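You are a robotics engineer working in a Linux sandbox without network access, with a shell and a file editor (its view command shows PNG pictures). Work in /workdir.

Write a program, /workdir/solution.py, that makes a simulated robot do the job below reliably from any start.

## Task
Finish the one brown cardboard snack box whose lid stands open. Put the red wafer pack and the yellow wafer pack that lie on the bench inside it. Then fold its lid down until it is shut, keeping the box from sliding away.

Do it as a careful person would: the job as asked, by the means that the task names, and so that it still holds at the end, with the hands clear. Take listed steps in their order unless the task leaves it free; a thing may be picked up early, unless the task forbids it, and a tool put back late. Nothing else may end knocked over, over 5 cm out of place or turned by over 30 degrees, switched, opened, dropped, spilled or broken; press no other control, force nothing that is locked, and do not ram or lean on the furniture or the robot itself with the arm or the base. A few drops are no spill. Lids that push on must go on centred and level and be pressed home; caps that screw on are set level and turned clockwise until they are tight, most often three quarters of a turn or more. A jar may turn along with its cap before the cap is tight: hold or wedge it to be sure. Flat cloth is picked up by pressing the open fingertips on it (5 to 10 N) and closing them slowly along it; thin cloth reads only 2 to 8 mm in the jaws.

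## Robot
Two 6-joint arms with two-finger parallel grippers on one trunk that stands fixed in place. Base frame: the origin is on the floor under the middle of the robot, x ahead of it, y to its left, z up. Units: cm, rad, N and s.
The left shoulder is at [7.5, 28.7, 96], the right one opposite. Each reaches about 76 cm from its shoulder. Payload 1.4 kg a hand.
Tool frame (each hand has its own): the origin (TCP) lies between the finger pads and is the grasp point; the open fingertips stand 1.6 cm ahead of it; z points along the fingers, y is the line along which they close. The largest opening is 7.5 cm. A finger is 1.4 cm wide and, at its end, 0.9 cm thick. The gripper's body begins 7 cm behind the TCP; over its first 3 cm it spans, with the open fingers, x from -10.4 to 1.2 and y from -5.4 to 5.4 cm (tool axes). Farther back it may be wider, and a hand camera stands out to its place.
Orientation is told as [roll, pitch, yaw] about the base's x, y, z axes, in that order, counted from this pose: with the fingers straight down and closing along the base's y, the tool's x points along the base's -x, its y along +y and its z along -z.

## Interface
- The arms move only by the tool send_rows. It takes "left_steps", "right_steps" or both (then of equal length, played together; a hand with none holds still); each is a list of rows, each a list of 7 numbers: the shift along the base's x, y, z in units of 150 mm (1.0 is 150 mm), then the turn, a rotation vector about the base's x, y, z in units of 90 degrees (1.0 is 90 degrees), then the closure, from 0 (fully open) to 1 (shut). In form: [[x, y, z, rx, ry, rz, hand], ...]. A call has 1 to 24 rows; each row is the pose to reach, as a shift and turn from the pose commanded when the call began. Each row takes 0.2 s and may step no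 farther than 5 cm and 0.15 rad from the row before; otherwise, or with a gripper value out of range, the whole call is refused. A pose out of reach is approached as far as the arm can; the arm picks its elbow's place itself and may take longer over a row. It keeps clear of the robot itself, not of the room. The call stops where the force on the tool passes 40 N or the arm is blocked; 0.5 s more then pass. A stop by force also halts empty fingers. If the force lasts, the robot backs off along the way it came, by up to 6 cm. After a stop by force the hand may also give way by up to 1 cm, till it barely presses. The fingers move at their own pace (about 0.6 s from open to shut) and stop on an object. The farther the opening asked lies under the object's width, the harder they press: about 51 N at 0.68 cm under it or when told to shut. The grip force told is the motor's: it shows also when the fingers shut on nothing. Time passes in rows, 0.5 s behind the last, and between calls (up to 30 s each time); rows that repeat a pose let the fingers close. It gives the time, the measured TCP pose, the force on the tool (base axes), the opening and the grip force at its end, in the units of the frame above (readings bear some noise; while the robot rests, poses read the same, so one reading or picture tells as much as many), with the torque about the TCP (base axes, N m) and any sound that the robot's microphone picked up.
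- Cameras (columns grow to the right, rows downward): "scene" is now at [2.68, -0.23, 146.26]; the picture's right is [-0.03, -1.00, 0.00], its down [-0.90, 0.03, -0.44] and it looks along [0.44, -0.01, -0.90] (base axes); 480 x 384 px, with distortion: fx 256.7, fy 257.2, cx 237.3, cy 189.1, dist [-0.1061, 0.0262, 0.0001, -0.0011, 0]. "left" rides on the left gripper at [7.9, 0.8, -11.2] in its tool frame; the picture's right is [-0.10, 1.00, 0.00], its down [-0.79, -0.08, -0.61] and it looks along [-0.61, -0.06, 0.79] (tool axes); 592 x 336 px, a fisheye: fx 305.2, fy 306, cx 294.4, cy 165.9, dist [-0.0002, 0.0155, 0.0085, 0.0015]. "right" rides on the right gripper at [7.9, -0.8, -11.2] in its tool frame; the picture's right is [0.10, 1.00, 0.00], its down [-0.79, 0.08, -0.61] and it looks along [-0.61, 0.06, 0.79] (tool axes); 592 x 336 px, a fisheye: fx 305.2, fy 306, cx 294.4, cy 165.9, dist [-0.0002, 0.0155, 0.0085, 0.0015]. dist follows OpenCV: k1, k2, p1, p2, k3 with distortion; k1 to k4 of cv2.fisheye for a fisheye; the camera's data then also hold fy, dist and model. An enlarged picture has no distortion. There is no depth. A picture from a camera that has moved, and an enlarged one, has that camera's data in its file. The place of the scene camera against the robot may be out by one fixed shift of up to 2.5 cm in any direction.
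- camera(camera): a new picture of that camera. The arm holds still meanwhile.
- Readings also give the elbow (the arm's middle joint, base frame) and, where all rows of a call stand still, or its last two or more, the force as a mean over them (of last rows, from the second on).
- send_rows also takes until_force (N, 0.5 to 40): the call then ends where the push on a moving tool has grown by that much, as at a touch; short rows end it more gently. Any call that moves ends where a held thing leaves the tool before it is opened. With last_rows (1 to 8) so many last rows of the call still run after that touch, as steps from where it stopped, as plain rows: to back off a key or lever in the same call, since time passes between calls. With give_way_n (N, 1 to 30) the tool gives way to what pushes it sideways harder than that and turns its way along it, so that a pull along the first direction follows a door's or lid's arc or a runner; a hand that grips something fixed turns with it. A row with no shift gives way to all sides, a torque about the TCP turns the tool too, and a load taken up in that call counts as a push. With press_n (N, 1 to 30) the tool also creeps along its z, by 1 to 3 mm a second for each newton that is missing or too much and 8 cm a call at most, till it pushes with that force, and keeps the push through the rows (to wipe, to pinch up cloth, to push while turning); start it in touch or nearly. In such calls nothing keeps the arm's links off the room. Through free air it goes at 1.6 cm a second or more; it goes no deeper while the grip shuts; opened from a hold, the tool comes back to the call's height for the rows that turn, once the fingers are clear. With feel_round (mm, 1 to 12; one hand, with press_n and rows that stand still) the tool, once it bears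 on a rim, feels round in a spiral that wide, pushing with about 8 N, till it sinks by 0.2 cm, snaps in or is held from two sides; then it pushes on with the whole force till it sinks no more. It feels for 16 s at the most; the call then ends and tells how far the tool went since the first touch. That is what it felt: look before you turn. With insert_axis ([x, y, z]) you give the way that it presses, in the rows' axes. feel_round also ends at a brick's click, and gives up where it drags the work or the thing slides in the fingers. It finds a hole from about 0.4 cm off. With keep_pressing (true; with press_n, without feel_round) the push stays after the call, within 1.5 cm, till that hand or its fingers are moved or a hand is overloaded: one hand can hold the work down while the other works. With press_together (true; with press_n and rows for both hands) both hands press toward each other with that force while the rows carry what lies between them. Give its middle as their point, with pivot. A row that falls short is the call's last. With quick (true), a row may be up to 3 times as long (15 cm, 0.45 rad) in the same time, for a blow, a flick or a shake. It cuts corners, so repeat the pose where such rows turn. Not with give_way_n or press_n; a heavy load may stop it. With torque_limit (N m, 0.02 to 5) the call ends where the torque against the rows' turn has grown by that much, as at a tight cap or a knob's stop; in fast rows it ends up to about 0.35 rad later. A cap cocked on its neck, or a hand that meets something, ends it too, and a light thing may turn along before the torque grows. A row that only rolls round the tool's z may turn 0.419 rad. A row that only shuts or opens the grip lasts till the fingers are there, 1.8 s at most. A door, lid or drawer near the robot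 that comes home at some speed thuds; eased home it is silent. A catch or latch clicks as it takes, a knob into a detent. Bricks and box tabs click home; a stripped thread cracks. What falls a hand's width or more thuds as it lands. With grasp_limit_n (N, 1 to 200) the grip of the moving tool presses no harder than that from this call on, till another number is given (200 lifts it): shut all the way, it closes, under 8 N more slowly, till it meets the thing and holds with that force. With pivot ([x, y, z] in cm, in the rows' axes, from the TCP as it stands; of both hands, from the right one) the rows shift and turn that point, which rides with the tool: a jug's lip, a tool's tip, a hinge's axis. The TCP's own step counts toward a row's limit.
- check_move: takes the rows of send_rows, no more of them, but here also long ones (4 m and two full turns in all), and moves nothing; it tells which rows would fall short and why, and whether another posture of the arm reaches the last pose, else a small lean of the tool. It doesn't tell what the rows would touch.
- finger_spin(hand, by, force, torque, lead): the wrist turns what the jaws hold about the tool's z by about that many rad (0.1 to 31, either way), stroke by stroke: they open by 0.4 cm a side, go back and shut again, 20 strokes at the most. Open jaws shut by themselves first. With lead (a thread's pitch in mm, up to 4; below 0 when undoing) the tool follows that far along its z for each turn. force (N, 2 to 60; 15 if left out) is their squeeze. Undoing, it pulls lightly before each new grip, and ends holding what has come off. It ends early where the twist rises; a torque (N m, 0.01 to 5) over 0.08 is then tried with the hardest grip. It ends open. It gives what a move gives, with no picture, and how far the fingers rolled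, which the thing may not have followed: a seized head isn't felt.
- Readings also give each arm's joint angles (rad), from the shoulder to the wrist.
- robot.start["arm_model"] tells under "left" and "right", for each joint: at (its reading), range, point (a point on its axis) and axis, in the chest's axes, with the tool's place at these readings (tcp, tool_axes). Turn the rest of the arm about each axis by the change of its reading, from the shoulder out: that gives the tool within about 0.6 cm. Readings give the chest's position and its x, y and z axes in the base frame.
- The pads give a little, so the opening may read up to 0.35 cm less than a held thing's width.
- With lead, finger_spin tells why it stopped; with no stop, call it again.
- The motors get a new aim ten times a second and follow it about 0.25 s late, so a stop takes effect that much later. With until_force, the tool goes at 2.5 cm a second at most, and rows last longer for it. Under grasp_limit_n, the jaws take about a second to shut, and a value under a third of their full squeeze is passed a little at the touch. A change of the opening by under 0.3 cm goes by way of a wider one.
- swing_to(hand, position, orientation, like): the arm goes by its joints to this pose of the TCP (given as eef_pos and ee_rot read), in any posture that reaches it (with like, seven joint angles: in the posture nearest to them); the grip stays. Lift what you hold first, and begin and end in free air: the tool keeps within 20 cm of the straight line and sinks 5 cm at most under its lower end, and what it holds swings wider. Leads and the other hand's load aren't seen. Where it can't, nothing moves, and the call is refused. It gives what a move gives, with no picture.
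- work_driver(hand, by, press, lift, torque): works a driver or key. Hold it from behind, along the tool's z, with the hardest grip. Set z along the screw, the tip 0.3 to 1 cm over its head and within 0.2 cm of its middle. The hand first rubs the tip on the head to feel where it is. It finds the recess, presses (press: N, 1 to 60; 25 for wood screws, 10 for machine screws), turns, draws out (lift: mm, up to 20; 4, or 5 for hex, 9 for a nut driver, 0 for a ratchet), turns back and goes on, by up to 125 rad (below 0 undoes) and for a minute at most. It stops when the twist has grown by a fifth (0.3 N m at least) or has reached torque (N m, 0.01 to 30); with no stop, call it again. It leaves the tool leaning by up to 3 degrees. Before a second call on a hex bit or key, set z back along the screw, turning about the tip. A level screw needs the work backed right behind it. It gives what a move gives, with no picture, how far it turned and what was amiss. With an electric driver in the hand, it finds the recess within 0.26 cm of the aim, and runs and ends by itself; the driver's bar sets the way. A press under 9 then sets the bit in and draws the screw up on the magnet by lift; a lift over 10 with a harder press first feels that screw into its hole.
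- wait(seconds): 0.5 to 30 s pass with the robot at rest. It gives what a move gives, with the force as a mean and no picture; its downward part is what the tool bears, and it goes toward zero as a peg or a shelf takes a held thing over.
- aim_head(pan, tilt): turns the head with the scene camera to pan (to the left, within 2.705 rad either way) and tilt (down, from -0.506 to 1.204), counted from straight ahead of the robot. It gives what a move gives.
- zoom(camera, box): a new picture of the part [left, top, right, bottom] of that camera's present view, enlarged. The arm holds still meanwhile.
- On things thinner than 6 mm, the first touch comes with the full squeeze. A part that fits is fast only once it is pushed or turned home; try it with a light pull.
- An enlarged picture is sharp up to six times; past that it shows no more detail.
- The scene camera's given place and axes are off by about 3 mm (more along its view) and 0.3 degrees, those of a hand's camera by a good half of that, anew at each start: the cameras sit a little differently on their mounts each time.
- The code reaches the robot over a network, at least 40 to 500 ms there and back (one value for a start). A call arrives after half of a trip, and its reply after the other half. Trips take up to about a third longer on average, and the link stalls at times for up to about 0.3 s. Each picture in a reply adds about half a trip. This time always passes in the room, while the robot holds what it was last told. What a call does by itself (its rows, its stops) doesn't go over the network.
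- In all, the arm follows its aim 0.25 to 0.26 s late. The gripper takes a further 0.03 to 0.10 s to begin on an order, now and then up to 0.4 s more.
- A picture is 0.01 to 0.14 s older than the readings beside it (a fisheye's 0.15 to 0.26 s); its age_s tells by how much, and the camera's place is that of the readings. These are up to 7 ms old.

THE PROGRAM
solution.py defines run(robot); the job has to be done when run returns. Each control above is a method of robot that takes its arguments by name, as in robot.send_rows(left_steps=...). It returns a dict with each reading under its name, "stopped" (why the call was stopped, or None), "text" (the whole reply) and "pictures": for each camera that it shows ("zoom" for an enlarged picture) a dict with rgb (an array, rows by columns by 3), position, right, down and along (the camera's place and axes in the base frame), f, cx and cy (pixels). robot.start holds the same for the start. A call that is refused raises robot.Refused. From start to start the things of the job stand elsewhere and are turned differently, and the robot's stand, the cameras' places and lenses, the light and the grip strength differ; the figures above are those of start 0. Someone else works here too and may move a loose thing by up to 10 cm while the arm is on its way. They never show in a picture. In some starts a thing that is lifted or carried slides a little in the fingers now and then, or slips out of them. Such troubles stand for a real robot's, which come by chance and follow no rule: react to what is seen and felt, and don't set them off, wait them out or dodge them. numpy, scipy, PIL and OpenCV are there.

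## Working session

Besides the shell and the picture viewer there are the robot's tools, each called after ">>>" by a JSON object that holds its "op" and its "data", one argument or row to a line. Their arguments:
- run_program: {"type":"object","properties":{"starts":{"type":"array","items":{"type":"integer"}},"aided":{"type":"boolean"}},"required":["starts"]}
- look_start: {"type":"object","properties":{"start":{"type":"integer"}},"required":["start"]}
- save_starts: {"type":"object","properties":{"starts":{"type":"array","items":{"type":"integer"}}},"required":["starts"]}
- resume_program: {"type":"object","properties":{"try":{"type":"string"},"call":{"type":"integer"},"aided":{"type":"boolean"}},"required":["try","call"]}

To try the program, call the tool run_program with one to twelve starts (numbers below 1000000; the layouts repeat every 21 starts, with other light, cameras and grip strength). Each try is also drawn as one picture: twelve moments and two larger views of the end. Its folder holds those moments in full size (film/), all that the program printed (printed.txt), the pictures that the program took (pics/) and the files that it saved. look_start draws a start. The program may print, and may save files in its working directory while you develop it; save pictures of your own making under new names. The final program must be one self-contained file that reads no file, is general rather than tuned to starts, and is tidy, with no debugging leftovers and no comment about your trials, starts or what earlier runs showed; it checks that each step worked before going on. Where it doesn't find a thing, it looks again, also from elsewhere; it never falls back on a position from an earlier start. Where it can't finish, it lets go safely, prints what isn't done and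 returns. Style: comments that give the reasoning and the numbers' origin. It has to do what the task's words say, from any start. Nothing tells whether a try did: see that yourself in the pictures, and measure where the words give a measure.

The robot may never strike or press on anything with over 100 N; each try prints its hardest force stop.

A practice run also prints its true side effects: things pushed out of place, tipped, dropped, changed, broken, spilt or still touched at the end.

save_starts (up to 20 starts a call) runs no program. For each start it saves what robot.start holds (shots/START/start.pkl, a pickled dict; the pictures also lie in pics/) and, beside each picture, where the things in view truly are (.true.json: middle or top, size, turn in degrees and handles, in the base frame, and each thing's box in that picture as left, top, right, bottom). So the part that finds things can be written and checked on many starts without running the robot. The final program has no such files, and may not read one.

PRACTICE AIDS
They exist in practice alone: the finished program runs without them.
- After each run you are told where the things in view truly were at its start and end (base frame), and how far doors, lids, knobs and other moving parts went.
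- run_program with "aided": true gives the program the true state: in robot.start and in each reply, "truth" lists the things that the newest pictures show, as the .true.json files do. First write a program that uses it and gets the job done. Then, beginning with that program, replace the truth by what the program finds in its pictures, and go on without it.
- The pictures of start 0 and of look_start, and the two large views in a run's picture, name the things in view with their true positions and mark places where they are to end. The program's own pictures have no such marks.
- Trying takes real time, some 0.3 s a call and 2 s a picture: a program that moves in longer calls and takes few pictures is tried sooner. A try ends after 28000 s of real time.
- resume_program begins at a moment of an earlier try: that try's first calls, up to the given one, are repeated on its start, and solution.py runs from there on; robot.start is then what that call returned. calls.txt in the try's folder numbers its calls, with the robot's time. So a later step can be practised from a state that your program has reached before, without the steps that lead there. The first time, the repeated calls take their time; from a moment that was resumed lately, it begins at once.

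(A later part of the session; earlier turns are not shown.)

```bash
cd /workdir; sed -n 1,420p src/d_job.py
```

```text
# ------------------------------------------------------------------------------- the hands

COLOURS = ("red", "yellow")
SQUEEZE = 20.0           # N: ample for 25 g, and gentle on wafers
SHUT = rad(2.5)          # the lid's edge then stands 0.5 cm high at most
ROWS_PER_CALL = 24


class Setback(Exception):
    """A step has not worked; the job goes on from a new look at the bench."""


def difference(a, b):
    """The distance and the angle between two poses."""
    return np.linalg.norm(a.p - b.p), np.linalg.norm(rotvec(a.R @ b.R.T))


def like(pack, other):
    """A pack looks much the same turned over or end for end: the reading of it nearest to other."""
    turns = [pack.R * signs for signs in ((1, 1, 1), (-1, -1, 1), (1, -1, -1), (-1, 1, -1))]
    return Pose(pack.p, max(turns, key=lambda R: np.trace(R.T @ other.R)))


class Hand(Arm):
    """An arm that is driven and read, with its camera and what it holds."""

    def __init__(self, robot, side):
        super().__init__(side)
        self.robot = robot
        self.note(robot.start)
        self.command = self.reading
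        self.lead = Pose(0 * Z, np.eye(3))      # how far the command must lead a soft arm
        self.closure = 0.0
        self.sighted = False                    # whether shift and twist have been measured
        self.colour = self.held = self.origin = None
        picture = robot.start["pictures"][side]
        self.mount = compose(invert(self.reading), camera_of(picture))
        # This window enlarges to a square that runs from the palm to 9 degrees past the tool's z.
        rows, columns = picture["rgb"].shape[:2]
        self.window = [int(0.17 * columns), 0, int(0.83 * columns), int(0.66 * rows)]

    def note(self, reply):
        angles = reply[self.side + "_ee_rot"]
        self.reading = Pose(np.array(reply[self.side + "_eef_pos"], float),
                            Rotation.from_euler("xyz", angles).as_matrix() @ DOWN)
        self.width = reply[self.side + "_width"]

    @property
    def pose(self):
        return self.from_reading(self.reading)

    def send(self, commands, **options):
        """Play poses, told like the readings, as one row each."""
        for first in range(0, len(commands), ROWS_PER_CALL):
            part = commands[first:first + ROWS_PER_CALL]
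            rows = [[*((a.p - self.command.p) / 15).tolist(),
                     *(rotvec(a.R @ self.command.R.T) / (np.pi / 2)).tolist(), self.closure] for a in part]
            reply = self.robot.send_rows(**{self.side + "_steps": rows}, **options)
            self.note(reply)
            self.command = part[-1]
            if reply["stopped"]:
                self.command, self.lead = self.reading, Pose(0 * Z, np.eye(3))
                raise Setback(f"the {self.side} arm was stopped ({reply['stopped']})")

    def follow(self, poses, steps):
        """Go straight from pose to pose, so many cm and at most 0.1 rad a row, and come to rest."""
        commands = [self.command]
        for pose, step in zip(poses, np.broadcast_to(steps, len(poses))):
            start, aim = commands[-1], self.to_reading(pose)
            shift, swing = aim.p + self.lead.p - start.p, rotvec(self.lead.R @ aim.R @ start.R.T)
            count = 1 + int(max(np.linalg.norm(shift) / step, np.linalg.norm(swing) / 0.1))
            commands += [Pose(start.p + t * shift, rot(t * swing) @ start.R)
                         for t in np.arange(1, count + 1) / count]
        self.send(commands[1:] + commands[-1:])

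    def settle(self, pose, step=1.2):
        """Go to a pose, and make up for sag and friction until the reading is within 2 mm of it."""
        self.follow([pose], step)
        for _ in range(3):
            distance, angle = difference(pose, self.pose)
            if distance < 0.2 and angle < 0.025:
                break
            # A lead of 2 cm presses with 12 N; what needs more is in the way.
            lead = self.lead.p + 0.8 * (pose.p - self.pose.p)
            self.lead = Pose(lead / max(1, np.linalg.norm(lead) / 2),
                             rot(0.6 * rotvec(pose.R @ self.pose.R.T).clip(-0.05, 0.05)) @ self.lead.R)
            self.follow([pose], step)

    def sweep(self, corners):
        """Turn the joints evenly from corner to corner, more slowly with a load."""
        step, poses = 3.2 if self.held is None else 2.4, []
        for a, b in zip(corners, corners[1:]):
            fine = arm_at(self.side, np.linspace(a, b, 9))[0]
            length = np.linalg.norm(np.diff(fine.p, axis=0), axis=1).sum()
            count = int(np.ceil(max(length / step, np.abs(b - a).max() / 0.09) - 0.01))
            if count:
                way = self.from_reading(arm_at(self.side, np.linspace(a, b, count + 1)[1:])[0])
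                poses += [take(way, k) for k in (*range(count), -1)]     # a pause keeps the corner
        self.lead = Pose(0 * Z, np.eye(3))
        if poses:
            self.follow(poses, 4.5)

    def open_to(self, width):
        self.closure = float(np.clip(1 - width / FULL_OPENING, 0, 1))

    def work_jaws(self, width):
        """Under a limit the jaws take a second; the rows last longer than that."""
        self.open_to(width)
        self.send([self.command] * 6, grasp_limit_n=SQUEEZE)

    def holds(self):
        """The pads give 0.35 cm; shut on nothing, they read next to nothing."""
        return self.held is not None and abs(self.width - 2 * self.held.half[1]) < 0.7

    def look(self):
        """A view from the hand's camera, less the hand itself.  The picture also renews the reading."""
        picture = self.robot.zoom(camera=self.side, box=self.window)["pictures"]["zoom"]
        self.reading = compose(camera_of(picture), invert(self.mount))
        return View(picture, compose(self.pose, self.mount)).without(hand_solids(self.pose, self.width))

    def align(self, seen, known):
        """Take it for an error of the readings that a thing, known to be here, is seen there."""
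        true = compose(compose(known, invert(seen)), self.pose)
        self.shift, self.twist = true.p - self.reading.p, true.R @ self.reading.R.T

    def parking(self):
        """Beside the trunk and higher than anything on the bench, out of the head camera's way."""
        return self.from_reading(Pose(BASE * [1, SIDE[self.side], 1] + [17, 16 * SIDE[self.side], 4], DOWN))


# --------------------------------------------------------------------------------- the job


class Job:
    def __init__(self, robot):
        self.robot = robot
        self.hands = [Hand(robot, side) for side in SIDE]
        self.room = None
        self.overview = None     # the head camera's whole picture, by which enlargements are aimed
        self.stowed = {}         # packs that a hand has seen in the box, in the box's frame
        self.spots = np.zeros((0, 3))

    def other(self, hand):
        return self.hands[hand is self.hands[0]]

    # ---- seeing with the head

    def aim_head(self, pan, tilt):
        self.robot.aim_head(pan=pan, tilt=tilt)
        self.overview = self.robot.camera(camera="scene")["pictures"]["scene"]

    def behind_arms(self, view, hands):
        """The view less the arms, drawn 1.5 cm thicker than they are, and their loads."""
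        angles = rad(np.arange(0, 360, 30))
        circle = np.column_stack([np.cos(angles), np.sin(angles)]) @ view.camera.R[:, :2].T
        solids = [centre + (radius + 1.5) * circle
                  for hand in hands for centre, radius in zip(*hand.outline(hand.pose, hand.width))
                  if to_local(view.camera, centre)[2] > radius]
        solids += [to_world(compose(hand.pose, hand.held.pose), corners(hand.held.half + 0.7))
                   for hand in hands if hand.held]
        return view.without(solids)

    def head_view(self, points):
        """An enlargement that holds the points; it gains nothing past six times."""
        whole = View(self.overview, camera_of(self.overview))
        size, pixels = np.array(whole.free.shape[::-1]), whole.project(points)
        half = size / 2 * np.clip(1.1 * (np.ptp(pixels, axis=0) / size).max(), 1 / 6, 1)
        middle = np.clip((pixels.min(0) + pixels.max(0)) / 2, half, size - half)
        window = [int(value) for value in (*(middle - half), *(middle + half))]
        picture = self.robot.zoom(camera="scene", box=window)["pictures"]["zoom"]
        return self.behind_arms(View(picture, camera_of(picture)), self.hands)

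    def bench_view(self):
        bench = self.room.bench if self.room else BENCH_GUESS
        return self.head_view(np.column_stack(grid(*zip(WORK_LOW, WORK_HIGH), (bench, bench + 10))))

    def box_view(self, box):
        """Takes in the lid both as it is thought to stand and fully open."""
        points = np.concatenate([box_shape(angle).faces.reshape(-1, 3) for angle in (box.lid, LID_OPEN)])
        return self.head_view(to_world(box.pose, 1.1 * points))

    def measure_box(self, box):
        """The box and its lid's angle from an enlargement, if it stands within 2 cm of box."""
        view = self.box_view(box)
        spread = BOX_SPREAD if self.room is None else (3, 3, 0.05, *BOX_SPREAD[3:])
        fit = fit_nearby(view, box_shape(box.lid), box.pose, 2.0, spread)
        if fit.count < 100:
            return None
        for _ in range(2):
            lid = measure_lid(view, fit.pose)
            fit = fit_edges(view, box_shape(lid), fit.pose, spread, (5, 3, 2, 2), box.pose)
        if fit.score < GOOD_FIT:
            return None
        place = np.append(fit.pose.p[:2], self.room.bench if self.room else fit.pose.p[2])
        return Box(Pose(place, turn(Z, yaw_of(fit.pose.R))), lid)

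    def find_box(self):
        """Look for the box where it was, then on the whole bench.  Tells whether it was found."""
        box = self.room and self.measure_box(self.room.box)
        if not box:
            view = self.bench_view()
            tries = ([(lid, self.room.bench) for lid in (self.room.box.lid, LID_OPEN, rad(90))] if self.room
                     else [(LID_OPEN, BENCH_GUESS + more) for more in (0, -7, 7)])
            for lid, bench in dict.fromkeys(tries):
                guess = search_box(view, lid, bench)
                box = guess and self.measure_box(Box(guess.pose, lid))
                if box:
                    break
        if box:
            self.room = Room(box, self.room.packs if self.room else {})
            for colour, pack in self.stowed.items():
                self.room = self.room.having(colour, compose(box.pose, pack))
        return bool(box)

    def watch_box(self):
        """Make sure, as far as the arms let the head see it, that the box has not been moved."""
        box = self.room.box
        fit = fit_edges(self.box_view(box), box_shape(box.lid), box.pose, (1, 1, 0.05, *BOX_SPREAD[3:]), (6, 4, 2, 2))
        distance, angle = difference(fit.pose, box.pose)
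        if fit.count > 120 and (fit.score < GOOD_FIT - 0.05 or distance > 0.8 or angle > 0.08):
            raise Setback("the box is not where it was")

    def survey(self):
        """Clear the view and find the box and the packs anew."""
        if self.room and any(difference(hand.pose, hand.parking())[0] > 5 for hand in self.hands):
            self.find_box()                             # the way out has to go round it
        for hand in self.hands:
            if hand.held and not hand.holds():
                hand.colour = hand.held = None
            if not hand.held:
                self.park(hand)
        # The head moves the camera a little as it turns, and so shows the bench from elsewhere.
        for pan, tilt in ((0.0, 0.95), (0.3, 0.8), (-0.3, 1.1)):
            if pan or not self.overview or abs(self.overview["along"][1]) > 0.1:
                self.aim_head(pan, tilt)
            if self.find_box():
                break
            for hand in self.hands:
                if hand.held:
                    self.travel(hand, shifted(lift_of(hand.origin[1]), 8 * Z))
        else:
            raise Setback("the box cannot be found")
        if self.room.box.lid > rad(60):
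            self.find_packs()

    def find_packs(self):
        box, view, packs = self.room.box, self.bench_view(), {}
        self.spots = bare_spots(view, box)
        for colour in COLOURS:
            if any(hand.colour == colour for hand in self.hands):
                continue
            fits = [find_pack(self.head_view(middle + corners(np.array([7, 7, 2]))), colour, box)
                    for _, middle in blobs_on_bench(over_walls(view, box), colour, self.room.bench)
                    if not (colour in self.stowed and np.linalg.norm(middle - box.pose.p) < 9)]
            fit = max(filter(None, fits), key=lambda fit: fit.score, default=None)
            if fit:
                packs[colour] = fit.pose
                self.stowed.pop(colour, None)
            elif colour in self.stowed:
                packs[colour] = compose(box.pose, self.stowed[colour])
        self.room = Room(box, packs)

    # ---- moving about, and seeing with the hands

    def travel(self, hand, goal, margin=3.0):
        other = self.other(hand)
        width = max(hand.width, FULL_OPENING * (1 - hand.closure))
        corners = route(hand, self.room, goal, width, hand.held, other.outline(other.pose, other.width),
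                        margin if hand.sighted else margin + 3)
        if corners is None:
            raise Setback(f"the {hand.side} arm has no free way")
        hand.sweep(corners)

    def park(self, hand):
        if difference(hand.pose, hand.parking())[0] > 3:
            if self.room:
                self.travel(hand, hand.parking(), 4.0)
            else:                                       # the hands begin well above the bench
                hand.follow([hand.parking()], 3.2)

    def sight_box(self, hand, view):
        """Measure the hand's shift and twist against the box.  Tells whether that worked.

        At first they add up the head camera's 2.5 cm and the hand's 2 cm and 6 degrees; later only
        what a change of posture does to them.
        """
        span, shift, twist = (3.0, 0.8, 0.03) if hand.sighted else (6.5, 2.5, 0.07)
        box, view = self.room.box, self.behind_arms(view, [self.other(hand)])
        loads = [compose(hand.pose, hand.held.pose)] if hand.held else []
        view = view.without([to_world(pack, corners(PACK + 0.2)) for pack in loads])
        fit = fit_nearby(view, box_shape(box.lid), box.pose, span, (shift,) * 3 + (twist,) * 3, hand.pose.p)
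        if fit.count < 60 or fit.score < GOOD_FIT:
            return False
        hand.align(fit.pose, box.pose)
        hand.sighted = True
        return True

    def visit_box(self, hand, colours=()):
        """Look at the box from above, from up to three places, until it and these packs are seen."""
        hand.open_to(FULL_OPENING)
        missing = set(colours)
        for pose in box_looks(hand, self.room, 3.5 if hand.sighted else 6.5):
            self.travel(hand, pose)
            view = hand.look()
            self.watch_box()
            if not self.sight_box(hand, view):
                hand.sighted = False
                if not self.sight_box(hand, view):
                    continue
            view.camera = compose(hand.pose, hand.mount)
            for colour in sorted(missing):
                # In the box a pack may lie on the other or lean against it.
                fit = find_pack(view, colour, self.room.box, 0.3, 0.1, (0, 2 * PACK[2]))
                if fit:
                    missing.remove(colour)
                    self.room = self.room.having(colour, fit.pose)
                    self.stowed.pop(colour, None)
                    if self.room.in_box(fit.pose):
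                        self.stowed[colour] = compose(invert(self.room.box.pose), fit.pose)
            if not missing:
                return True
        return False

    def sight_pack(self, hand, colour):
        """Measure the pack with the hand's camera; returns how it has moved, as a pose.

        Up to 1.2 cm and 6 degrees the readings are taken to be off, beyond that the pack.
        """
        known = self.room.packs[colour]
        fit = find_pack(hand.look(), colour, self.room.box, 0.7, 0.025)
        if not fit or abs(lying(fit.pose).half[2] - lying(known).half[2]) > 0.1:
            raise Setback(f"the {colour} pack is not where it was")
        seen = like(fit.pose, known)
        shift, spin = (seen.p - known.p) * [1, 1, 0], yaw_of(seen.R @ known.R.T)
        moved = np.linalg.norm(shift) > 1.2 or abs(spin) > 0.1
        now = Pose(known.p + shift, turn(Z, spin) @ known.R) if moved else known
        hand.align(seen, now)
        self.room = self.room.having(colour, now)
        return compose(now, invert(known))

    def sight_load(self, hand, view):
        """Make sure that the pack is still held, and measure how it sits between the jaws."""
        if not hand.holds():
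            raise Setback(f"the {hand.colour} pack has slipped out")
        expected = compose(hand.pose, hand.held.pose)
        if hand.held.half[1] < hand.held.half[2]:       # held by its flat faces
            expected = Pose(expected.p, expected.R @ turn(X, np.pi / 2))
        fit = find_held(view, hand.colour, hand.pose, expected)
        if fit:
            seen = like(fit.pose, expected)
            change = compose(seen, invert(expected))
            hand.held = Block(compose(invert(hand.pose), compose(change, compose(hand.pose, hand.held.pose))),
                              hand.held.half)

    # ---- the packs

    def fetch(self, hand, colour, grasp):
        """Grip the pack, steering by the hand's camera on the way down, and lift it."""
        if not hand.sighted and not self.visit_box(hand):
            raise Setback(f"the {hand.side} hand does not see the box")
        hand.open_to(GRIP_OPENING)
        self.travel(hand, hover_of(grasp))
        self.watch_box()
        try:
            for back in (3.0, 0.0, 0.0):
                moved = self.sight_pack(hand, colour)
                distance, angle = difference(compose(moved, grasp), grasp)
                grasp = compose(moved, grasp)
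                if distance + 10 * angle > 0.1:
                    raise Setback(f"the {colour} pack has been moved")
                hand.settle(shifted(grasp, -back * grasp.R[:, 2]))
            hand.work_jaws(0)
            hand.held = held_after(hand.pose, self.room.packs[colour])
            if not hand.holds():
                hand.held = None
                hand.work_jaws(GRIP_OPENING)
                raise Setback(f"the grip on the {colour} pack has failed")
        except Setback:
            hand.follow([shifted(hand.pose, -hand.pose.R[:, 2] * max(
                0, HOVER - np.linalg.norm(hand.pose.p - grasp.p)))], 1.5)
            raise
        hand.colour, hand.origin = colour, (lying(self.room.packs[colour]), grasp)
        self.room = self.room.without(colour)
        hand.follow([shifted(grasp, 0.8 * Z), lift_of(grasp)], 1.0)
        self.sight_load(hand, hand.look())

    def let_go(self, hand, release):
        """Lower the pack from the entry, open the jaws a little and draw them out the same way."""
        hand.settle(release.entry)
        hand.settle(release.pose, 1.0)
        if not hand.holds():
            hand.follow([release.entry], 1.0)
            raise Setback(f"the {hand.colour} pack has slipped out")
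        hand.work_jaws(2 * hand.held.half[1] + RELEASE_GAP)
        hand.colour = hand.held = None
        hand.follow([release.entry], 1.2)

    def put_in_box(self, hand, side_costs):
        colour, release = hand.colour, None
        for _ in range(3):
            release = release_in_box(hand, self.room, hand.held, side_costs)
            if not release:
                return False
            target = compose(release.pose, hand.held.pose)
            self.travel(hand, release.entry)
            view = hand.look()
            self.sight_load(hand, view)
            self.watch_box()
            if not self.sight_box(hand, view):
                raise Setback(f"the {hand.side} hand does not see the box")
            # The plan stands if the pack has not slid by more than the clearance allows for.
            distance, angle = difference(compose(release.pose, hand.held.pose), target)
            if distance + PACK[0] * angle < 0.5:
                break
        else:
            raise Setback(f"the {colour} pack does not keep still in the jaws")
        self.let_go(hand, release)
        if not self.visit_box(hand, [colour, *self.stowed]) and colour not in self.stowed:
```

```bash
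cd /workdir; sed -n 420,900p src/d_job.py; cat dev/wrap.py; cat dev/build.sh; cat solution.py
```

```text
        if not self.visit_box(hand, [colour, *self.stowed]) and colour not in self.stowed:
            raise Setback(f"the {colour} pack is not to be seen in the box")
        return True

    def put_on_bench(self, hand, spot):
        release = best_release(hand, self.room, hand.held, spot, spot_landings(rad([0, -15, 15])))
        if not release:
            raise Setback(f"the {hand.colour} pack cannot be put down")
        self.travel(hand, release.entry)
        self.let_go(hand, release)

    def put_back(self, hand):
        block = hand.origin[0]
        self.put_on_bench(hand, shifted(block.pose, -block.half[2] * Z))

    def stow(self, colour):
        """One step toward having this pack in the box."""
        hand = next((hand for hand in self.hands if hand.colour == colour), None)
        if hand is None and (colour not in self.room.packs or self.room.in_box(self.room.packs[colour])):
            # The head does not see it, or only partly; the hands look into and round the box.
            for hand in self.hands:
                if self.visit_box(hand, [colour]):
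                    break
                self.park(hand)
            else:
                raise Setback(f"the {colour} pack cannot be found")
            if colour in self.stowed:
                return
            self.park(hand)
            hand = None
        side_costs = costs_of_sides(self.hands, self.room, colour)
        if hand is None:
            plan = direct_plan(self.hands, self.room, colour, side_costs)
            bound = plan.cost if plan else np.inf
            plan = relay_plan(self.hands, self.room, colour, self.spots, side_costs, bound) or plan
            if not plan:
                raise Setback(f"the {colour} pack lies where no hand can grip it")
            hand = plan.arm
            self.fetch(hand, colour, plan.grasp)
            if plan.spot:
                return self.put_on_bench(hand, plan.spot)
        if not self.put_in_box(hand, side_costs):
            self.put_back(hand)

    # ---- the lid

    def fold_lid(self):
        """One stroke: all the way if a hand can, else to where the next stroke is easy."""
        plan = closing_plan(self.hands, self.room, 0)
        if not plan and self.room.box.lid > rad(70):
            plan = closing_plan(self.hands, self.room, rad(45))
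        if not plan:
            raise Setback("no hand can get behind the lid")
        pusher, holder, box = plan.pusher, plan.holder, self.room.box
        for hand in filter(None, (pusher, holder)):
            if not hand.sighted:
                if not self.visit_box(hand):
                    raise Setback(f"the {hand.side} hand does not see the box")
                self.park(hand)
            hand.open_to(0)
        if holder:
            self.approach(holder, before_stop(box, plan.stop))
            holder.settle(shifted(plan.stop, -0.8 * box.pose.R[:, 1]))
            self.sight_box(holder, holder.look())
            holder.settle(plan.stop, 0.4)
        poses = push_poses(box, plan.R, plan.touch, plan.angles)[0]
        poses = [take(poses, k) for k in range(len(plan.angles))]
        before, behind = way_behind(box, poses[0])
        self.approach(pusher, before)
        pusher.settle(behind)
        # The last 20 degrees go slowly, so that the lid comes home without a thud.
        steps = np.where(plan.angles < rad(15), 0.35, 1.0)
        pusher.follow(poses[:plan.leave + 1], steps[:plan.leave + 1])
        self.room = self.room.with_lid(plan.angles[plan.leave])
        if holder and plan.leave + 1 < len(poses):
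            holder.follow([before_stop(box, plan.stop)], 1.2)
            self.park(holder)
        # Going 0.8 cm farther than the shut lid presses its crease home with about 5 N.
        press = shifted(poses[-1], -0.8 * Z * (plan.angles[-1] == 0))
        pusher.follow(poses[plan.leave + 1:] + [press], np.append(steps[plan.leave + 1:], 0.3))
        self.room = self.room.with_lid(plan.angles[-1])
        pusher.follow(way_behind(self.room.box, poses[-1])[::-1], 1.0)
        if holder and plan.leave + 1 == len(poses):
            holder.follow([before_stop(box, plan.stop)], 1.2)

    def approach(self, hand, pose):
        self.travel(hand, pose)
        view = hand.look()
        self.watch_box()
        self.sight_box(hand, view)
        hand.settle(pose)

    # ---- the whole

    def undone(self):
        left = [f"the {colour} pack is not in the box" for colour in COLOURS if colour not in self.stowed]
        return left if self.room and self.room.box.lid < SHUT else left + ["the lid is not shut"]

    def work(self):
        """Look, do the next step that is wanting, and look again, until nothing is or 16 rounds are up."""
        for _ in range(16):
            try:
                self.survey()
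                if not self.undone():
                    return
                loose = [hand.colour for hand in self.hands if hand.held]
                loose += [colour for colour in COLOURS if colour not in self.stowed]
                if loose:
                    self.stow(loose[0])
                else:
                    self.fold_lid()
            except (Setback, self.robot.Refused) as trouble:
                print(f"Looking again: {trouble}.")

    def withdraw(self):
        for hand in self.hands:
            try:
                if hand.holds():
                    self.put_back(hand)
                self.park(hand)
            except (Setback, self.robot.Refused) as trouble:
                print(f"Could not withdraw: {trouble}.")


def run(robot):
    job = Job(robot)
    job.work()
    job.withdraw()
    undone = job.undone()
    print("Not done: " + "; ".join(undone) + "." if undone else "Both packs are in the box and its lid is shut.")
import sys,time,traceback,pickle
import numpy as np, sol
from sol import *
np.set_printoptions(precision=2,suppress=True,linewidth=200)
F=None; DEPTH=[0]; LAST={}; NPIC=[0]
def log(*a): print('  '*DEPTH[0],*a,file=F,flush=True)
def fmt(v):
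    if isinstance(v,Pose): return f"P({np.round(v.p,1)} z{np.round(v.R[:,2],2)} y{np.degrees(yaw_of(v.R)):.0f})" if v.p.ndim==1 else 'Poses'
    if isinstance(v,Fit): return f"Fit({v.score:.2f} n{v.count} {fmt(v.pose)})"
    if isinstance(v,Box): return f"Box({fmt(v.pose)} lid {np.degrees(v.lid):.1f})"
    if isinstance(v,Arm): return v.side
    if isinstance(v,Plan): return f"Plan({v.cost:.1f} {v.arm.side} {fmt(v.grasp)} {fmt(v.spot)})"
    if isinstance(v,Release): return f"Rel({v.cost:.1f} {fmt(v.pose)} {np.round(v.landing,1)})"
    if isinstance(v,Closing): return f"Closing({v.cost:.1f} {v.pusher.side} {v.R[:,2]} {v.touch} leave {np.degrees(v.angles[v.leave]):.0f} {fmt(v.stop)})"
    if isinstance(v,(str,bool,type(None))): return str(v)
    if isinstance(v,float): return f'{v:.2f}'
    if isinstance(v,np.ndarray) and v.size<=4: return str(v)
    return ''
def truth(T):
    o=''
    for t in T:
        if t['name']=='snack box' and 'top' in t: o+=f"box {t['top']} {t['yaw']} "
        if t['name']=='lid': o+=f"lid {t['now']} "
        if t['name']=='wafer pack': o+=f"pack {t['centre']} {t['yaw']} {t.get('tilt')} "
    return o
def trace(owner,name,enter=False,after=None):
    f=getattr(owner,name)
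    def g(*a,**k):
        t=time.process_time(); s=' '.join(filter(None,map(fmt,a)))
        if enter: log('>',name,s); DEPTH[0]+=1
        try: r=f(*a,**k)
        except Setback as e:
            if enter: DEPTH[0]-=1
            log('!',name,e); raise
        if enter: DEPTH[0]-=1
        if not enter or r is not None: log('<' if enter else '-',name,'' if enter else s,'->',fmt(r),after(r,*a) if after else '',f'[{time.process_time()-t:.1f}s]')
        return r
    setattr(owner,name,g)
def err(r,h,pose,*_): return f"err {h.pose.p-pose.p} {np.degrees(difference(h.pose,pose)[1]):.1f} lead {h.lead.p} w{h.width}"
for n in 'survey find_box find_packs visit_box fetch let_go put_in_box put_on_bench stow fold_lid approach watch_box sight_box sight_pack'.split(): trace(Job,n,True)
trace(Job,'measure_box'); trace(Job,'travel',after=lambda r,j,*a:err(r,*a)); trace(Hand,'settle',after=err)
trace(Job,'sight_load',after=lambda r,j,h,v:fmt(h.held.pose)+f' w{h.width}')
trace(Hand,'work_jaws',after=lambda r,h,w:h.width)
trace(Hand,'align',after=lambda r,h,*_:f'shift {h.shift} twist {np.degrees(rotvec(h.twist))}')
for n in 'fit_nearby find_pack find_held direct_plan relay_plan closing_plan costs_of_sides search_box'.split(): trace(sol,n)
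_al=Hand.align
_pb=Job.let_go
def let_go(j,h,rel):
    log('release',fmt(rel),'pack at',fmt(compose(rel.pose,h.held.pose)),'bench',round(j.room.bench,2)); return _pb(j,h,rel)
Job.let_go=let_go
class Spy:
    def __init__(s,robot): s._r=robot; s.start=robot.start; s.Refused=robot.Refused; s.n=0
    def __getattr__(s,name):
        def call(**k):
            r=getattr(s._r,name)(**k); s.n+=1
            if r.get('pictures'): LAST['pic']=s.n+1; log(f'pic {s.n+1:03d}',k.get('camera'))
            if 'truth' in r:
                T=truth(r['truth']); LAST['truth']=[t for t in r['truth'] if t['name'] in('wafer pack','lid','snack box')]
                if T!=LAST.get('T') and (name!='send_rows' or r['stopped'] or 'grasp_limit_n' in k): log('   T',T); LAST['T']=T
            extra=[l for l in r['text'].split('\n') if l.strip() and not l.startswith(('left_','right_','time','chest','head','truth'))]
            if name=='send_rows':
                side='left' if 'left_steps' in k else 'right'; LAST['t']=r['time']
                if r['stopped'] or any('heard' in l for l in extra): log('   !!',r['stopped'],extra,r[side+'_ft_force'])
            return r
        return call
def run(robot):
    global F
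    F=open('log.txt','w'); t=time.process_time()
    try: sol.run(Spy(robot))
    except Exception: log(traceback.format_exc()); print(traceback.format_exc()[-600:])
    log('cpu',round(time.process_time()-t),'robot time',LAST.get('t'))
# --- record vision calls
REC=[]
_vi=View.__init__
def _init(s,picture,camera): _vi(s,picture,camera); s.number=LAST.get('pic'); s.picture={k:v for k,v in picture.items() if k!='rgb'}
View.__init__=_init
def record(name):
    f=getattr(sol,name)
    def g(view,*a,**k):
        r=f(view,*a,**k)
        REC.append((name,view.number,view.picture,view.camera,np.packbits(view.free),a,r,LAST.get('truth')))
        with open('rec.pkl','ab') as o: pickle.dump(REC[-1],o)
        return r
    setattr(sol,name,g)
for n in ('fit_nearby','find_pack','find_held','measure_lid'): record(n)
#!/bin/bash
cd /workdir/src; cat [a-z]_*.py > /workdir/dev/sol.py
import sys; sys.path.insert(0,'/workdir/dev')
from wrap import run
```

```bash
cd /workdir/runs/011_start3; ls . pics | head -150 | tr '\n' ' '; echo; sed -n 1,140p log.txt | cut -c1-210
```

```text
.: calls.txt film film.png log.txt pics printed.txt solution.py  pics: 000_left.json 000_left.png 000_right.json 000_right.png 000_scene.json 000_scene.png 003_scene.json 003_scene.png 004_zoom.json 004_zoom.png 005_zoom.json 005_zoom.png 006_zoom.json 006_zoom.png 007_zoom.json 007_zoom.png 008_zoom.json 008_zoom.png 011_zoom.json 011_zoom.png 012_zoom.json 012_zoom.png 015_zoom.json 015_zoom.png 016_zoom.json 016_zoom.png 019_zoom.json 019_zoom.png 025_zoom.json 025_zoom.png 032_zoom.json 032_zoom.png 034_zoom.json 034_zoom.png 035_zoom.json 035_zoom.png 049_zoom.json 049_zoom.png 050_zoom.json 050_zoom.png 051_zoom.json 051_zoom.png 054_zoom.json 054_zoom.png 055_zoom.json 055_zoom.png 056_zoom.json 056_zoom.png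 060_zoom.json 060_zoom.png 061_zoom.json 061_zoom.png 066_zoom.json 066_zoom.png 067_zoom.json 067_zoom.png 070_zoom.json 070_zoom.png 073_zoom.json 073_zoom.png 081_zoom.json 081_zoom.png 085_zoom.json 085_zoom.png 086_zoom.json 086_zoom.png 089_zoom.json 089_zoom.png 090_zoom.json 090_zoom.png 092_zoom.json 092_zoom.png 093_zoom.json 093_zoom.png 094_zoom.json 094_zoom.png 095_zoom.json 095_zoom.png 096_zoom.json 096_zoom.png 097_zoom.json 097_zoom.png 102_scene.json 102_scene.png 103_zoom.json 103_zoom.png 104_zoom.json 104_zoom.png 108_zoom.json 108_zoom.png 109_zoom.json 109_zoom.png 111_zoom.json 111_zoom.png 112_zoom.json 112_zoom.png 115_zoom.json 115_zoom.png 116_zoom.json 116_zoom.png 128_zoom.json 128_zoom.png 129_zoom.json 129_zoom.png 130_zoom.json 130_zoom.png 132_zoom.json 132_zoom.png 136_scene.json 136_scene.png 137_zoom.json 137_zoom.png 138_zoom.json 138_zoom.png 139_zoom.json 139_zoom.png 141_zoom.json 141_zoom.png 142_zoom.json 142_zoom.png 145_zoom.json 145_zoom.png 147_zoom.json 147_zoom.png 148_zoom.json 148_zoom.png 149_zoom.json 149_zoom.png 153_zoom.json 153_zoom.png 154_zoom.json 154_zoom.png 156_zoom.json 156_zoom.png 158_zoom.json 158_zoom.png 159_zoom.json 159_zoom.png 160_zoom.json 160_zoom.png 
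 > survey 
      T pack [62.7, -29.8, 72.0] 32.0 0 box [58.1, -3.6, 71.1] -1.0 pack [49.5, 17.0, 72.0] -93.0 0 lid 117.4 
   pic 004 scene
   > find_box 
     pic 005 scene
     - search_box 2.05 72.00 -> Fit(0.80 n391 P([60.  -3.6 71.4] z[ 0. -0.  1.] y-2))  [0.8s]
     pic 006 scene
     - fit_nearby P([60.  -3.6 71.4] z[ 0. -0.  1.] y-2) 2.00 -> Fit(0.78 n391 P([59.6 -3.6 71.9] z[ 0.   -0.01  1.  ] y-2))  [0.7s]
     - measure_box Box(P([60.  -3.6 71.4] z[ 0. -0.  1.] y-2) lid 117.4) -> Box(P([59.6 -3.6 71.9] z[0. 0. 1.] y-2) lid 117.5)  [1.6s]
   < find_box  -> True  [2.5s]
   > find_packs 
     pic 007 scene
     pic 008 scene
     - find_pack red Box(P([59.6 -3.6 71.9] z[0. 0. 1.] y-2) lid 117.5) -> Fit(1.01 n177 P([ 63.8 -30.   72.8] z[-0. -0.  1.] y31))  [0.5s]
     pic 009 scene
     - find_pack yellow Box(P([59.6 -3.6 71.9] z[0. 0. 1.] y-2) lid 117.5) -> Fit(0.97 n177 P([51.2 17.2 72.8] z[ 0.   -0.01  1.  ] y-93))  [0.5s]
 > stow red
   - costs_of_sides red -> [2.95 2.59 0.32 0.  ]  [3.7s]
   - direct_plan red [2.95 2.59 0.32 0.  ] -> Plan(1.7 right P([ 63.5 -30.2  73.8] z[ 0.4   0.24 -0.88] y-149) None)  [0.5s]
   - relay_plan red [2.95 2.59 0.32 0.  ] 1.66 -> None  [0.2s]
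   > fetch right red P([ 63.5 -30.2  73.8] z[ 0.4   0.24 -0.88] y-149)
     > visit_box right
       - travel right P([55.  -6.7 89.5] z[ 0.36  0.18 -0.91] y125) -> None err [-0.35 -0.24  0.57] 0.0 lead [0. 0. 0.] w7.53 [0.0s]
       pic 011 right
       > watch_box 
         pic 012 scene
       > sight_box right
         - fit_nearby P([59.6 -3.6 71.9] z[0. 0. 1.] y-2) 6.50 [54.56 -6.94 90.05] -> Fit(0.64 n389 P([56.7 -4.2 70.2] z[0.09 0.01 1.  ] y-3))  [1.1s]
         - align right P([56.7 -4.2 70.2] z[0.09 0.01 1.  ] y-3) P([59.6 -3.6 71.9] z[0. 0. 1.] y-2) -> None shift [1.24 0.31 1.34] twist [ 0.54 -5.02  0.89] [0.0s]
       < sight_box  -> True  [1.1s]
     < visit_box  -> True  [1.4s]
     - travel right P([ 60.7 -31.9  80. ] z[ 0.4   0.24 -0.88] y-149) -> None err [-0.12  0.17  0.51] 0.4 lead [0. 0. 0.] w6.19 [0.1s]
     > watch_box 
       pic 014 scene
     > sight_pack right red
       pic 015 right
       - find_pack red Box(P([59.6 -3.6 71.9] z[0. 0. 1.] y-2) lid 117.5) 0.70 0.03 -> Fit(0.85 n141 P([ 64.4 -29.1  72.7] z[-0.04 -0.01  1.  ] y29))  [0.7s]
       - align right P([ 64.4 -29.1  72.7] z[-0.04 -0.01  1.  ] y29) P([ 63.8 -30.   72.8] z[-0. -0.  1.] y31) -> None shift [ 1.09 -0.65  1.58] twist [ 0.17 -2.71  3.44] [0.0s]
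     < sight_pack  -> P([ 0. -0.  0.] z[0. 0. 1.] y0)  [0.8s]
     - settle right P([ 62.3 -30.9  76.5] z[ 0.4   0.24 -0.88] y-149) -> None err [ 0.   -0.07  0.1 ] 0.2 lead [ 0.05  0.05 -0.43] w6.19 [0.0s]
     > sight_pack right red
       pic 018 right
       - find_pack red Box(P([59.6 -3.6 71.9] z[0. 0. 1.] y-2) lid 117.5) 0.70 0.03 -> Fit(1.05 n141 P([ 63.9 -30.2  72.9] z[ 0.03 -0.01  1.  ] y34))  [0.6s]
       - align right P([ 63.9 -30.2  72.9] z[ 0.03 -0.01  1.  ] y34) P([ 63.8 -30.   72.8] z[-0. -0.  1.] y31) -> None shift [ 0.81 -0.35  1.41] twist [-0.76 -4.2   0.79] [0.0s]
     < sight_pack  -> P([ 0. -0.  0.] z[0. 0. 1.] y0)  [0.7s]
     - settle right P([ 63.5 -30.2  73.8] z[ 0.4   0.24 -0.88] y-149) -> None err [-0.21  0.17 -0.17] 0.7 lead [-0.47  0.44 -0.53] w6.19 [0.0s]
     > sight_pack right red
       pic 023 right
       - find_pack red Box(P([59.6 -3.6 71.9] z[0. 0. 1.] y-2) lid 117.5) 0.70 0.03 -> Fit(1.02 n141 P([ 64.  -30.   72.9] z[ 0.   -0.01  1.  ] y31))  [0.6s]
       - align right P([ 64.  -30.   72.9] z[ 0.   -0.01  1.  ] y31) P([ 63.8 -30.   72.8] z[-0. -0.  1.] y31) -> None shift [ 0.65 -0.35  1.29] twist [-1.1  -4.31  0.79] [0.0s]
     < sight_pack  -> P([ 0. -0.  0.] z[0. 0. 1.] y0)  [0.7s]
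     - settle right P([ 63.5 -30.2  73.8] z[ 0.4   0.24 -0.88] y-149) -> None err [-0.04  0.12  0.06] 0.7 lead [-0.26  0.28 -0.41] w6.19 [0.0s]
        T pack [62.5, -29.6, 72.0] 32.0 0 box [58.1, -3.6, 71.1] -1.0 pack [49.5, 17.0, 72.0] -93.0 0 lid 117.4 
     - work_jaws right -> None 3.93 [0.0s]
        T pack [61.2, -29.7, 75.3] 32.0 1 box [58.1, -3.6, 71.1] -1.0 pack [49.5, 17.0, 72.0] -93.0 0 lid 117.4 
     pic 028 right
     - find_held red P([ 62.  -30.2  77.3] z[ 0.38  0.25 -0.89] y-149) P([ 62.4 -30.3  76.2] z[ 0.02 -0.    1.  ] y31) -> Fit(1.06 n102 P([ 62.2 -30.2  76.2] z[0.03 0.   1.  ] y31))  [0.2s]
     - sight_load right -> None P([ 0.4 -0.1  1. ] z[-0.47  0.   -0.88] y-180) w3.93 [0.2s]
   > put_in_box right [2.95 2.59 0.32 0.  ]
        T pack [60.4, -3.0, 81.9] 88.0 19 box [58.1, -3.6, 71.1] -1.0 pack [49.5, 17.0, 72.0] -93.0 0 lid 117.4 
     - travel right P([61.4 -4.  83.4] z[ 0.26  0.6  -0.76] y-82) -> None err [-0.41 -0.13  0.24] 0.8 lead [0. 0. 0.] w3.93 [0.2s]
     pic 030 right
     - find_held red P([61.  -4.  83.7] z[ 0.25  0.6  -0.76] y-83) P([61.4 -3.7 82.7] z[-0.27 -0.16  0.95] y88) -> Fit(0.88 n111 P([61.1 -3.7 82.5] z[-0.28 -0.13  0.95] y87))  [0.3s]
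     - sight_load right -> None P([0.4 0.2 1.1] z[-0.5   0.02 -0.87] y-180) w3.93 [0.3s]
     > watch_box 
       pic 031 scene
     > sight_box right
       - fit_nearby P([59.6 -3.6 71.9] z[0. 0. 1.] y-2) 3.00 [60.99 -3.99 83.68] -> Fit(0.61 n187 P([58.9 -4.5 71.8] z[0.01 0.02 1.  ] y-2))  [0.6s]
       - align right P([58.9 -4.5 71.8] z[0.01 0.02 1.  ] y-2) P([59.6 -3.6 71.9] z[0. 0. 1.] y-2) -> None shift [1.17 0.29 1.41] twist [ 0.11 -4.86  0.35] [0.0s]
     < sight_box  -> True  [0.6s]
     release Rel(2.4 P([61.4 -4.  75.4] z[ 0.26  0.6  -0.76] y-82) [2.2 0.  1.6]) pack at P([61.5 -3.7 74.3] z[-0.29 -0.12  0.95] y88) bench 71.86
     > let_go right Rel(2.4 P([61.4 -4.  75.4] z[ 0.26  0.6  -0.76] y-82) [2.2 0.  1.6])
          T pack [59.9, -3.4, 81.1] 89.0 18 box [58.1, -3.6, 71.1] -1.0 pack [49.5, 17.0, 72.0] -93.0 0 lid 117.4 
          T pack [60.1, -3.4, 81.6] 89.0 18 box [58.1, -3.6, 71.1] -1.0 pack [49.5, 17.0, 72.0] -93.0 0 lid 117.4 
       - settle right P([61.4 -4.  83.4] z[ 0.26  0.6  -0.76] y-82) -> None err [-0.08  0.04  0.04] 0.4 lead [0.2  0.06 0.35] w3.93 [0.0s]
          T pack [60.5, -3.3, 74.9] 89.0 19 box [58.1, -3.6, 71.1] -1.0 pack [49.5, 17.0, 72.0] -93.0 0 lid 117.4 
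          T pack [60.3, -3.3, 73.9] 89.0 19 box [58.1, -3.6, 71.1] -1.0 pack [49.5, 17.0, 72.0] -93.0 0 lid 117.4 
          T pack [60.1, -3.4, 73.4] 89.0 19 box [58.1, -3.6, 71.1] -1.0 pack [49.5, 17.0, 72.0] -93.0 0 lid 117.4 
       - settle right P([61.4 -4.  75.4] z[ 0.26  0.6  -0.76] y-82) 1.00 -> None err [-0.08 -0.02 -0.26] 0.2 lead [ 0.   -0.15 -0.55] w3.93 [0.0s]
          T pack [60.3, -3.3, 72.1] 90.0 0 box [58.1, -3.6, 71.1] -1.0 pack [49.5, 17.0, 72.0] -93.0 0 lid 117.4 
       - work_jaws right 4.90 -> None 4.9 [0.0s]
     > visit_box right
       - travel right P([54.8 -5.5 89.7] z[ 0.36  0.18 -0.91] y-111) -> None err [-0.02 -0.29 -0.77] 0.9 lead [0. 0. 0.] w7.52 [0.1s]
       pic 041 right
       > watch_box 
         pic 042 scene
       > sight_box right
         - fit_nearby P([59.6 -3.6 71.9] z[0. 0. 1.] y-2) 3.00 [54.81 -5.61 88.97] -> Fit(0.66 n303 P([59.7 -4.3 72.2] z[-0.01  0.02  1.  ] y-2))  [0.9s]
         - align right P([59.7 -4.3 72.2] z[-0.01  0.02  1.  ] y-2) P([59.6 -3.6 71.9] z[0. 0. 1.] y-2) -> None shift [1.19 0.59 1.04] twist [ 1.15 -4.42  0.65] [0.0s]
       < sight_box  -> True  [0.9s]
       - find_pack red Box(P([59.6 -3.6 71.9] z[0. 0. 1.] y-2) lid 117.5) 0.30 0.10 -> Fit(1.05 n141 P([61.9 -3.2 72.6] z[-0.05 -0.02  1.  ] y90))  [1.1s]
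     < visit_box  -> True  [2.4s]
   < put_in_box  -> True  [3.8s]
 > survey 
   > find_box 
     pic 043 scene
     - fit_nearby P([59.6 -3.6 71.9] z[0. 0. 1.] y-2) 2.00 -> Fit(0.78 n208 P([59.6 -3.6 71.9] z[ 0.   -0.01  1.  ] y-2))  [0.3s]
     - measure_box Box(P([59.6 -3.6 71.9] z[0. 0. 1.] y-2) lid 117.5) -> Box(P([59.6 -3.6 71.9] z[0. 0. 1.] y-2) lid 117.5)  [1.2s]
   < find_box  -> True  [1.2s]
   - travel right P([ 24.2 -45.4 101. ] z[ 0.08  0.02 -1.  ] y-179) 4.00 -> None err [ 0.12 -0.1  -0.03] 0.3 lead [0. 0. 0.] w7.52 [0.1s]
   > find_box 
     pic 045 scene
     - fit_nearby P([59.6 -3.6 71.9] z[0. 0. 1.] y-2) 2.00 -> Fit(0.78 n391 P([59.6 -3.6 71.9] z[ 0.   -0.01  1.  ] y-2))  [0.7s]
     - measure_box Box(P([59.6 -3.6 71.9] z[0. 0. 1.] y-2) lid 117.5) -> Box(P([59.6 -3.6 71.9] z[0. 0. 1.] y-2) lid 117.5)  [1.9s]
   < find_box  -> True  [1.9s]
   > find_packs 
     pic 046 scene
     pic 047 scene
     - find_pack yellow Box(P([59.6 -3.6 71.9] z[0. 0. 1.] y-2) lid 117.5) -> Fit(0.97 n177 P([51.2 17.2 72.8] z[ 0.   -0.01  1.  ] y-94))  [0.4s]
 > stow yellow
   - costs_of_sides yellow -> [0. 0. 0. 0.]  [0.0s]
   - direct_plan yellow [0. 0. 0. 0.] -> Plan(6.4 left P([51.1 16.1 73.8] z[-0.04 -0.58 -0.81] y87) None)  [2.6s]
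   - relay_plan yellow [0. 0. 0. 0.] 6.36 -> None  [0.4s]
   > fetch left yellow P([51.1 16.1 73.8] z[-0.04 -0.58 -0.81] y87)
     > visit_box left
       - travel left P([51.9 -3.3 93.8] z[ 0.4  -0.05 -0.91] y-106) -> None err [0.02 0.06 0.46] 0.8 lead [0. 0. 0.] w7.48 [0.1s]
       pic 050 left
       > watch_box 
         pic 051 scene
       > sight_box left
         - fit_nearby P([59.6 -3.6 71.9] z[0. 0. 1.] y-2) 6.50 [51.86 -3.17 94.29] -> Fit(0.72 n393 P([59.1 -5.1 72.2] z[-0.05  0.04  1.  ] y-2))  [1.1s]
         - align left P([59.1 -5.1 72.2] z[-0.05  0.04  1.  ] y-2) P([59.6 -3.6 71.9] z[0. 0. 1.] y-2) -> None shift [1.51 0.52 0.  ] twist [ 2.57  2.6  -0.06] [0.0s]
       < sight_box  -> True  [1.1s]
     < visit_box  -> True  [1.4s]
     - travel left P([51.4 20.2 79.5] z[-0.04 -0.58 -0.81] y87) -> None err [ 0.2  -0.08  0.59] 0.7 lead [0. 0. 0.] w6.2 [0.2s]
     > watch_box 
       pic 054 scene
     > sight_pack left yellow
       pic 055 left
       - find_pack yellow Box(P([59.6 -3.6 71.9] z[0. 0. 1.] y-2) lid 117.5) 0.70 0.03 -> Fit(1.01 n141 P([51.2 17.2 72.1] z[-0.01 -0.01  1.  ] y-93))  [0.6s]
       - align left P([51.2 17.2 72.1] z[-0.01 -0.01  1.  ] y-93) P([51.2 17.2 72.8] z[ 0.   -0.01  1.  ] y-94) -> None shift [1.61 0.45 0.73] twist [ 2.44  3.25 -0.26] [0.0s]
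     < sight_pack  -> P([0. 0. 0.] z[-0.  0.  1.] y-0)  [0.7s]
     - settle left P([51.2 17.9 76.2] z[-0.04 -0.58 -0.81] y87) -> None err [-0.07 -0.04 -0.06] 0.1 lead [-0.25 -0.13 -0.49] w6.2 [0.0s]
     > sight_pack left yellow
       pic 058 left
       - find_pack yellow Box(P([59.6 -3.6 71.9] z[0. 0. 1.] y-2) lid 117.5) 0.70 0.03 -> Fit(0.77 n141 P([51.3 16.2 72.6] z[-0.   -0.01  1.  ] y-94))  [0.4s]
       - align left P([51.3 16.2 72.6] z[-0.   -0.01  1.  ] y-94) P([51.2 17.2 72.8] z[ 0.   -0.01  1.  ] y-94) -> None shift [1.49 1.37 0.89] twist [ 2.42  3.52 -0.2 ] [0.0s]
     < sight_pack  -> P([0. 0. 0.] z[-0.  0.  1.] y-0)  [0.5s]
     - settle left P([51.1 16.1 73.8] z[-0.04 -0.58 -0.81] y87) -> None err [-0.06  0.03  0.1 ] 0.6 lead [-0.25 -0.13 -0.49] w6.19 [0.0s]
     > sight_pack left yellow
```

```bash
cd /workdir/runs/011_start3; head -70 calls.txt | cut -c1-140
```

```text
1 3.2 s send_rows
2 4.3 s aim_head
3 4.4 s camera
4 4.6 s zoom
5 5.6 s zoom
6 7.3 s zoom
7 7.7 s zoom
8 8.4 s zoom
9 19.0 s send_rows
10 19.1 s zoom
11 19.3 s zoom
12 25.9 s send_rows
13 26.0 s zoom
14 26.2 s zoom
15 28.6 s send_rows
16 29.6 s send_rows
17 29.9 s zoom
18 32.0 s send_rows
19 33.0 s send_rows
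20 34.0 s send_rows
21 35.0 s send_rows
22 35.1 s zoom
23 36.8 s send_rows
24 37.9 s send_rows
25 41.3 s send_rows
26 43.3 s send_rows
27 43.4 s zoom
28 47.9 s send_rows
29 48.0 s zoom
30 48.6 s zoom
31 50.3 s send_rows
32 51.3 s send_rows
33 53.8 s send_rows
34 54.8 s send_rows
35 55.8 s send_rows
36 56.8 s send_rows
37 58.8 s send_rows
38 61.0 s send_rows
39 64.1 s send_rows
40 64.2 s zoom
41 64.4 s zoom
42 66.7 s zoom
43 72.8 s send_rows
44 72.9 s zoom
45 74.9 s zoom
46 75.3 s zoom
47 84.3 s send_rows
48 87.5 s send_rows
49 87.6 s zoom
50 87.9 s zoom
51 94.7 s send_rows
52 99.9 s send_rows
53 100.1 s zoom
54 100.3 s zoom
55 102.7 s send_rows
56 103.7 s send_rows
57 103.8 s zoom
58 106.0 s send_rows
59 106.1 s zoom
60 107.8 s send_rows
61 108.8 s send_rows
62 109.8 s send_rows
63 110.8 s send_rows
64 117.4 s send_rows
65 119.4 s send_rows
66 119.5 s zoom
67 128.7 s send_rows
68 132.9 s send_rows
69 133.0 s zoom
70 133.6 s zoom
```

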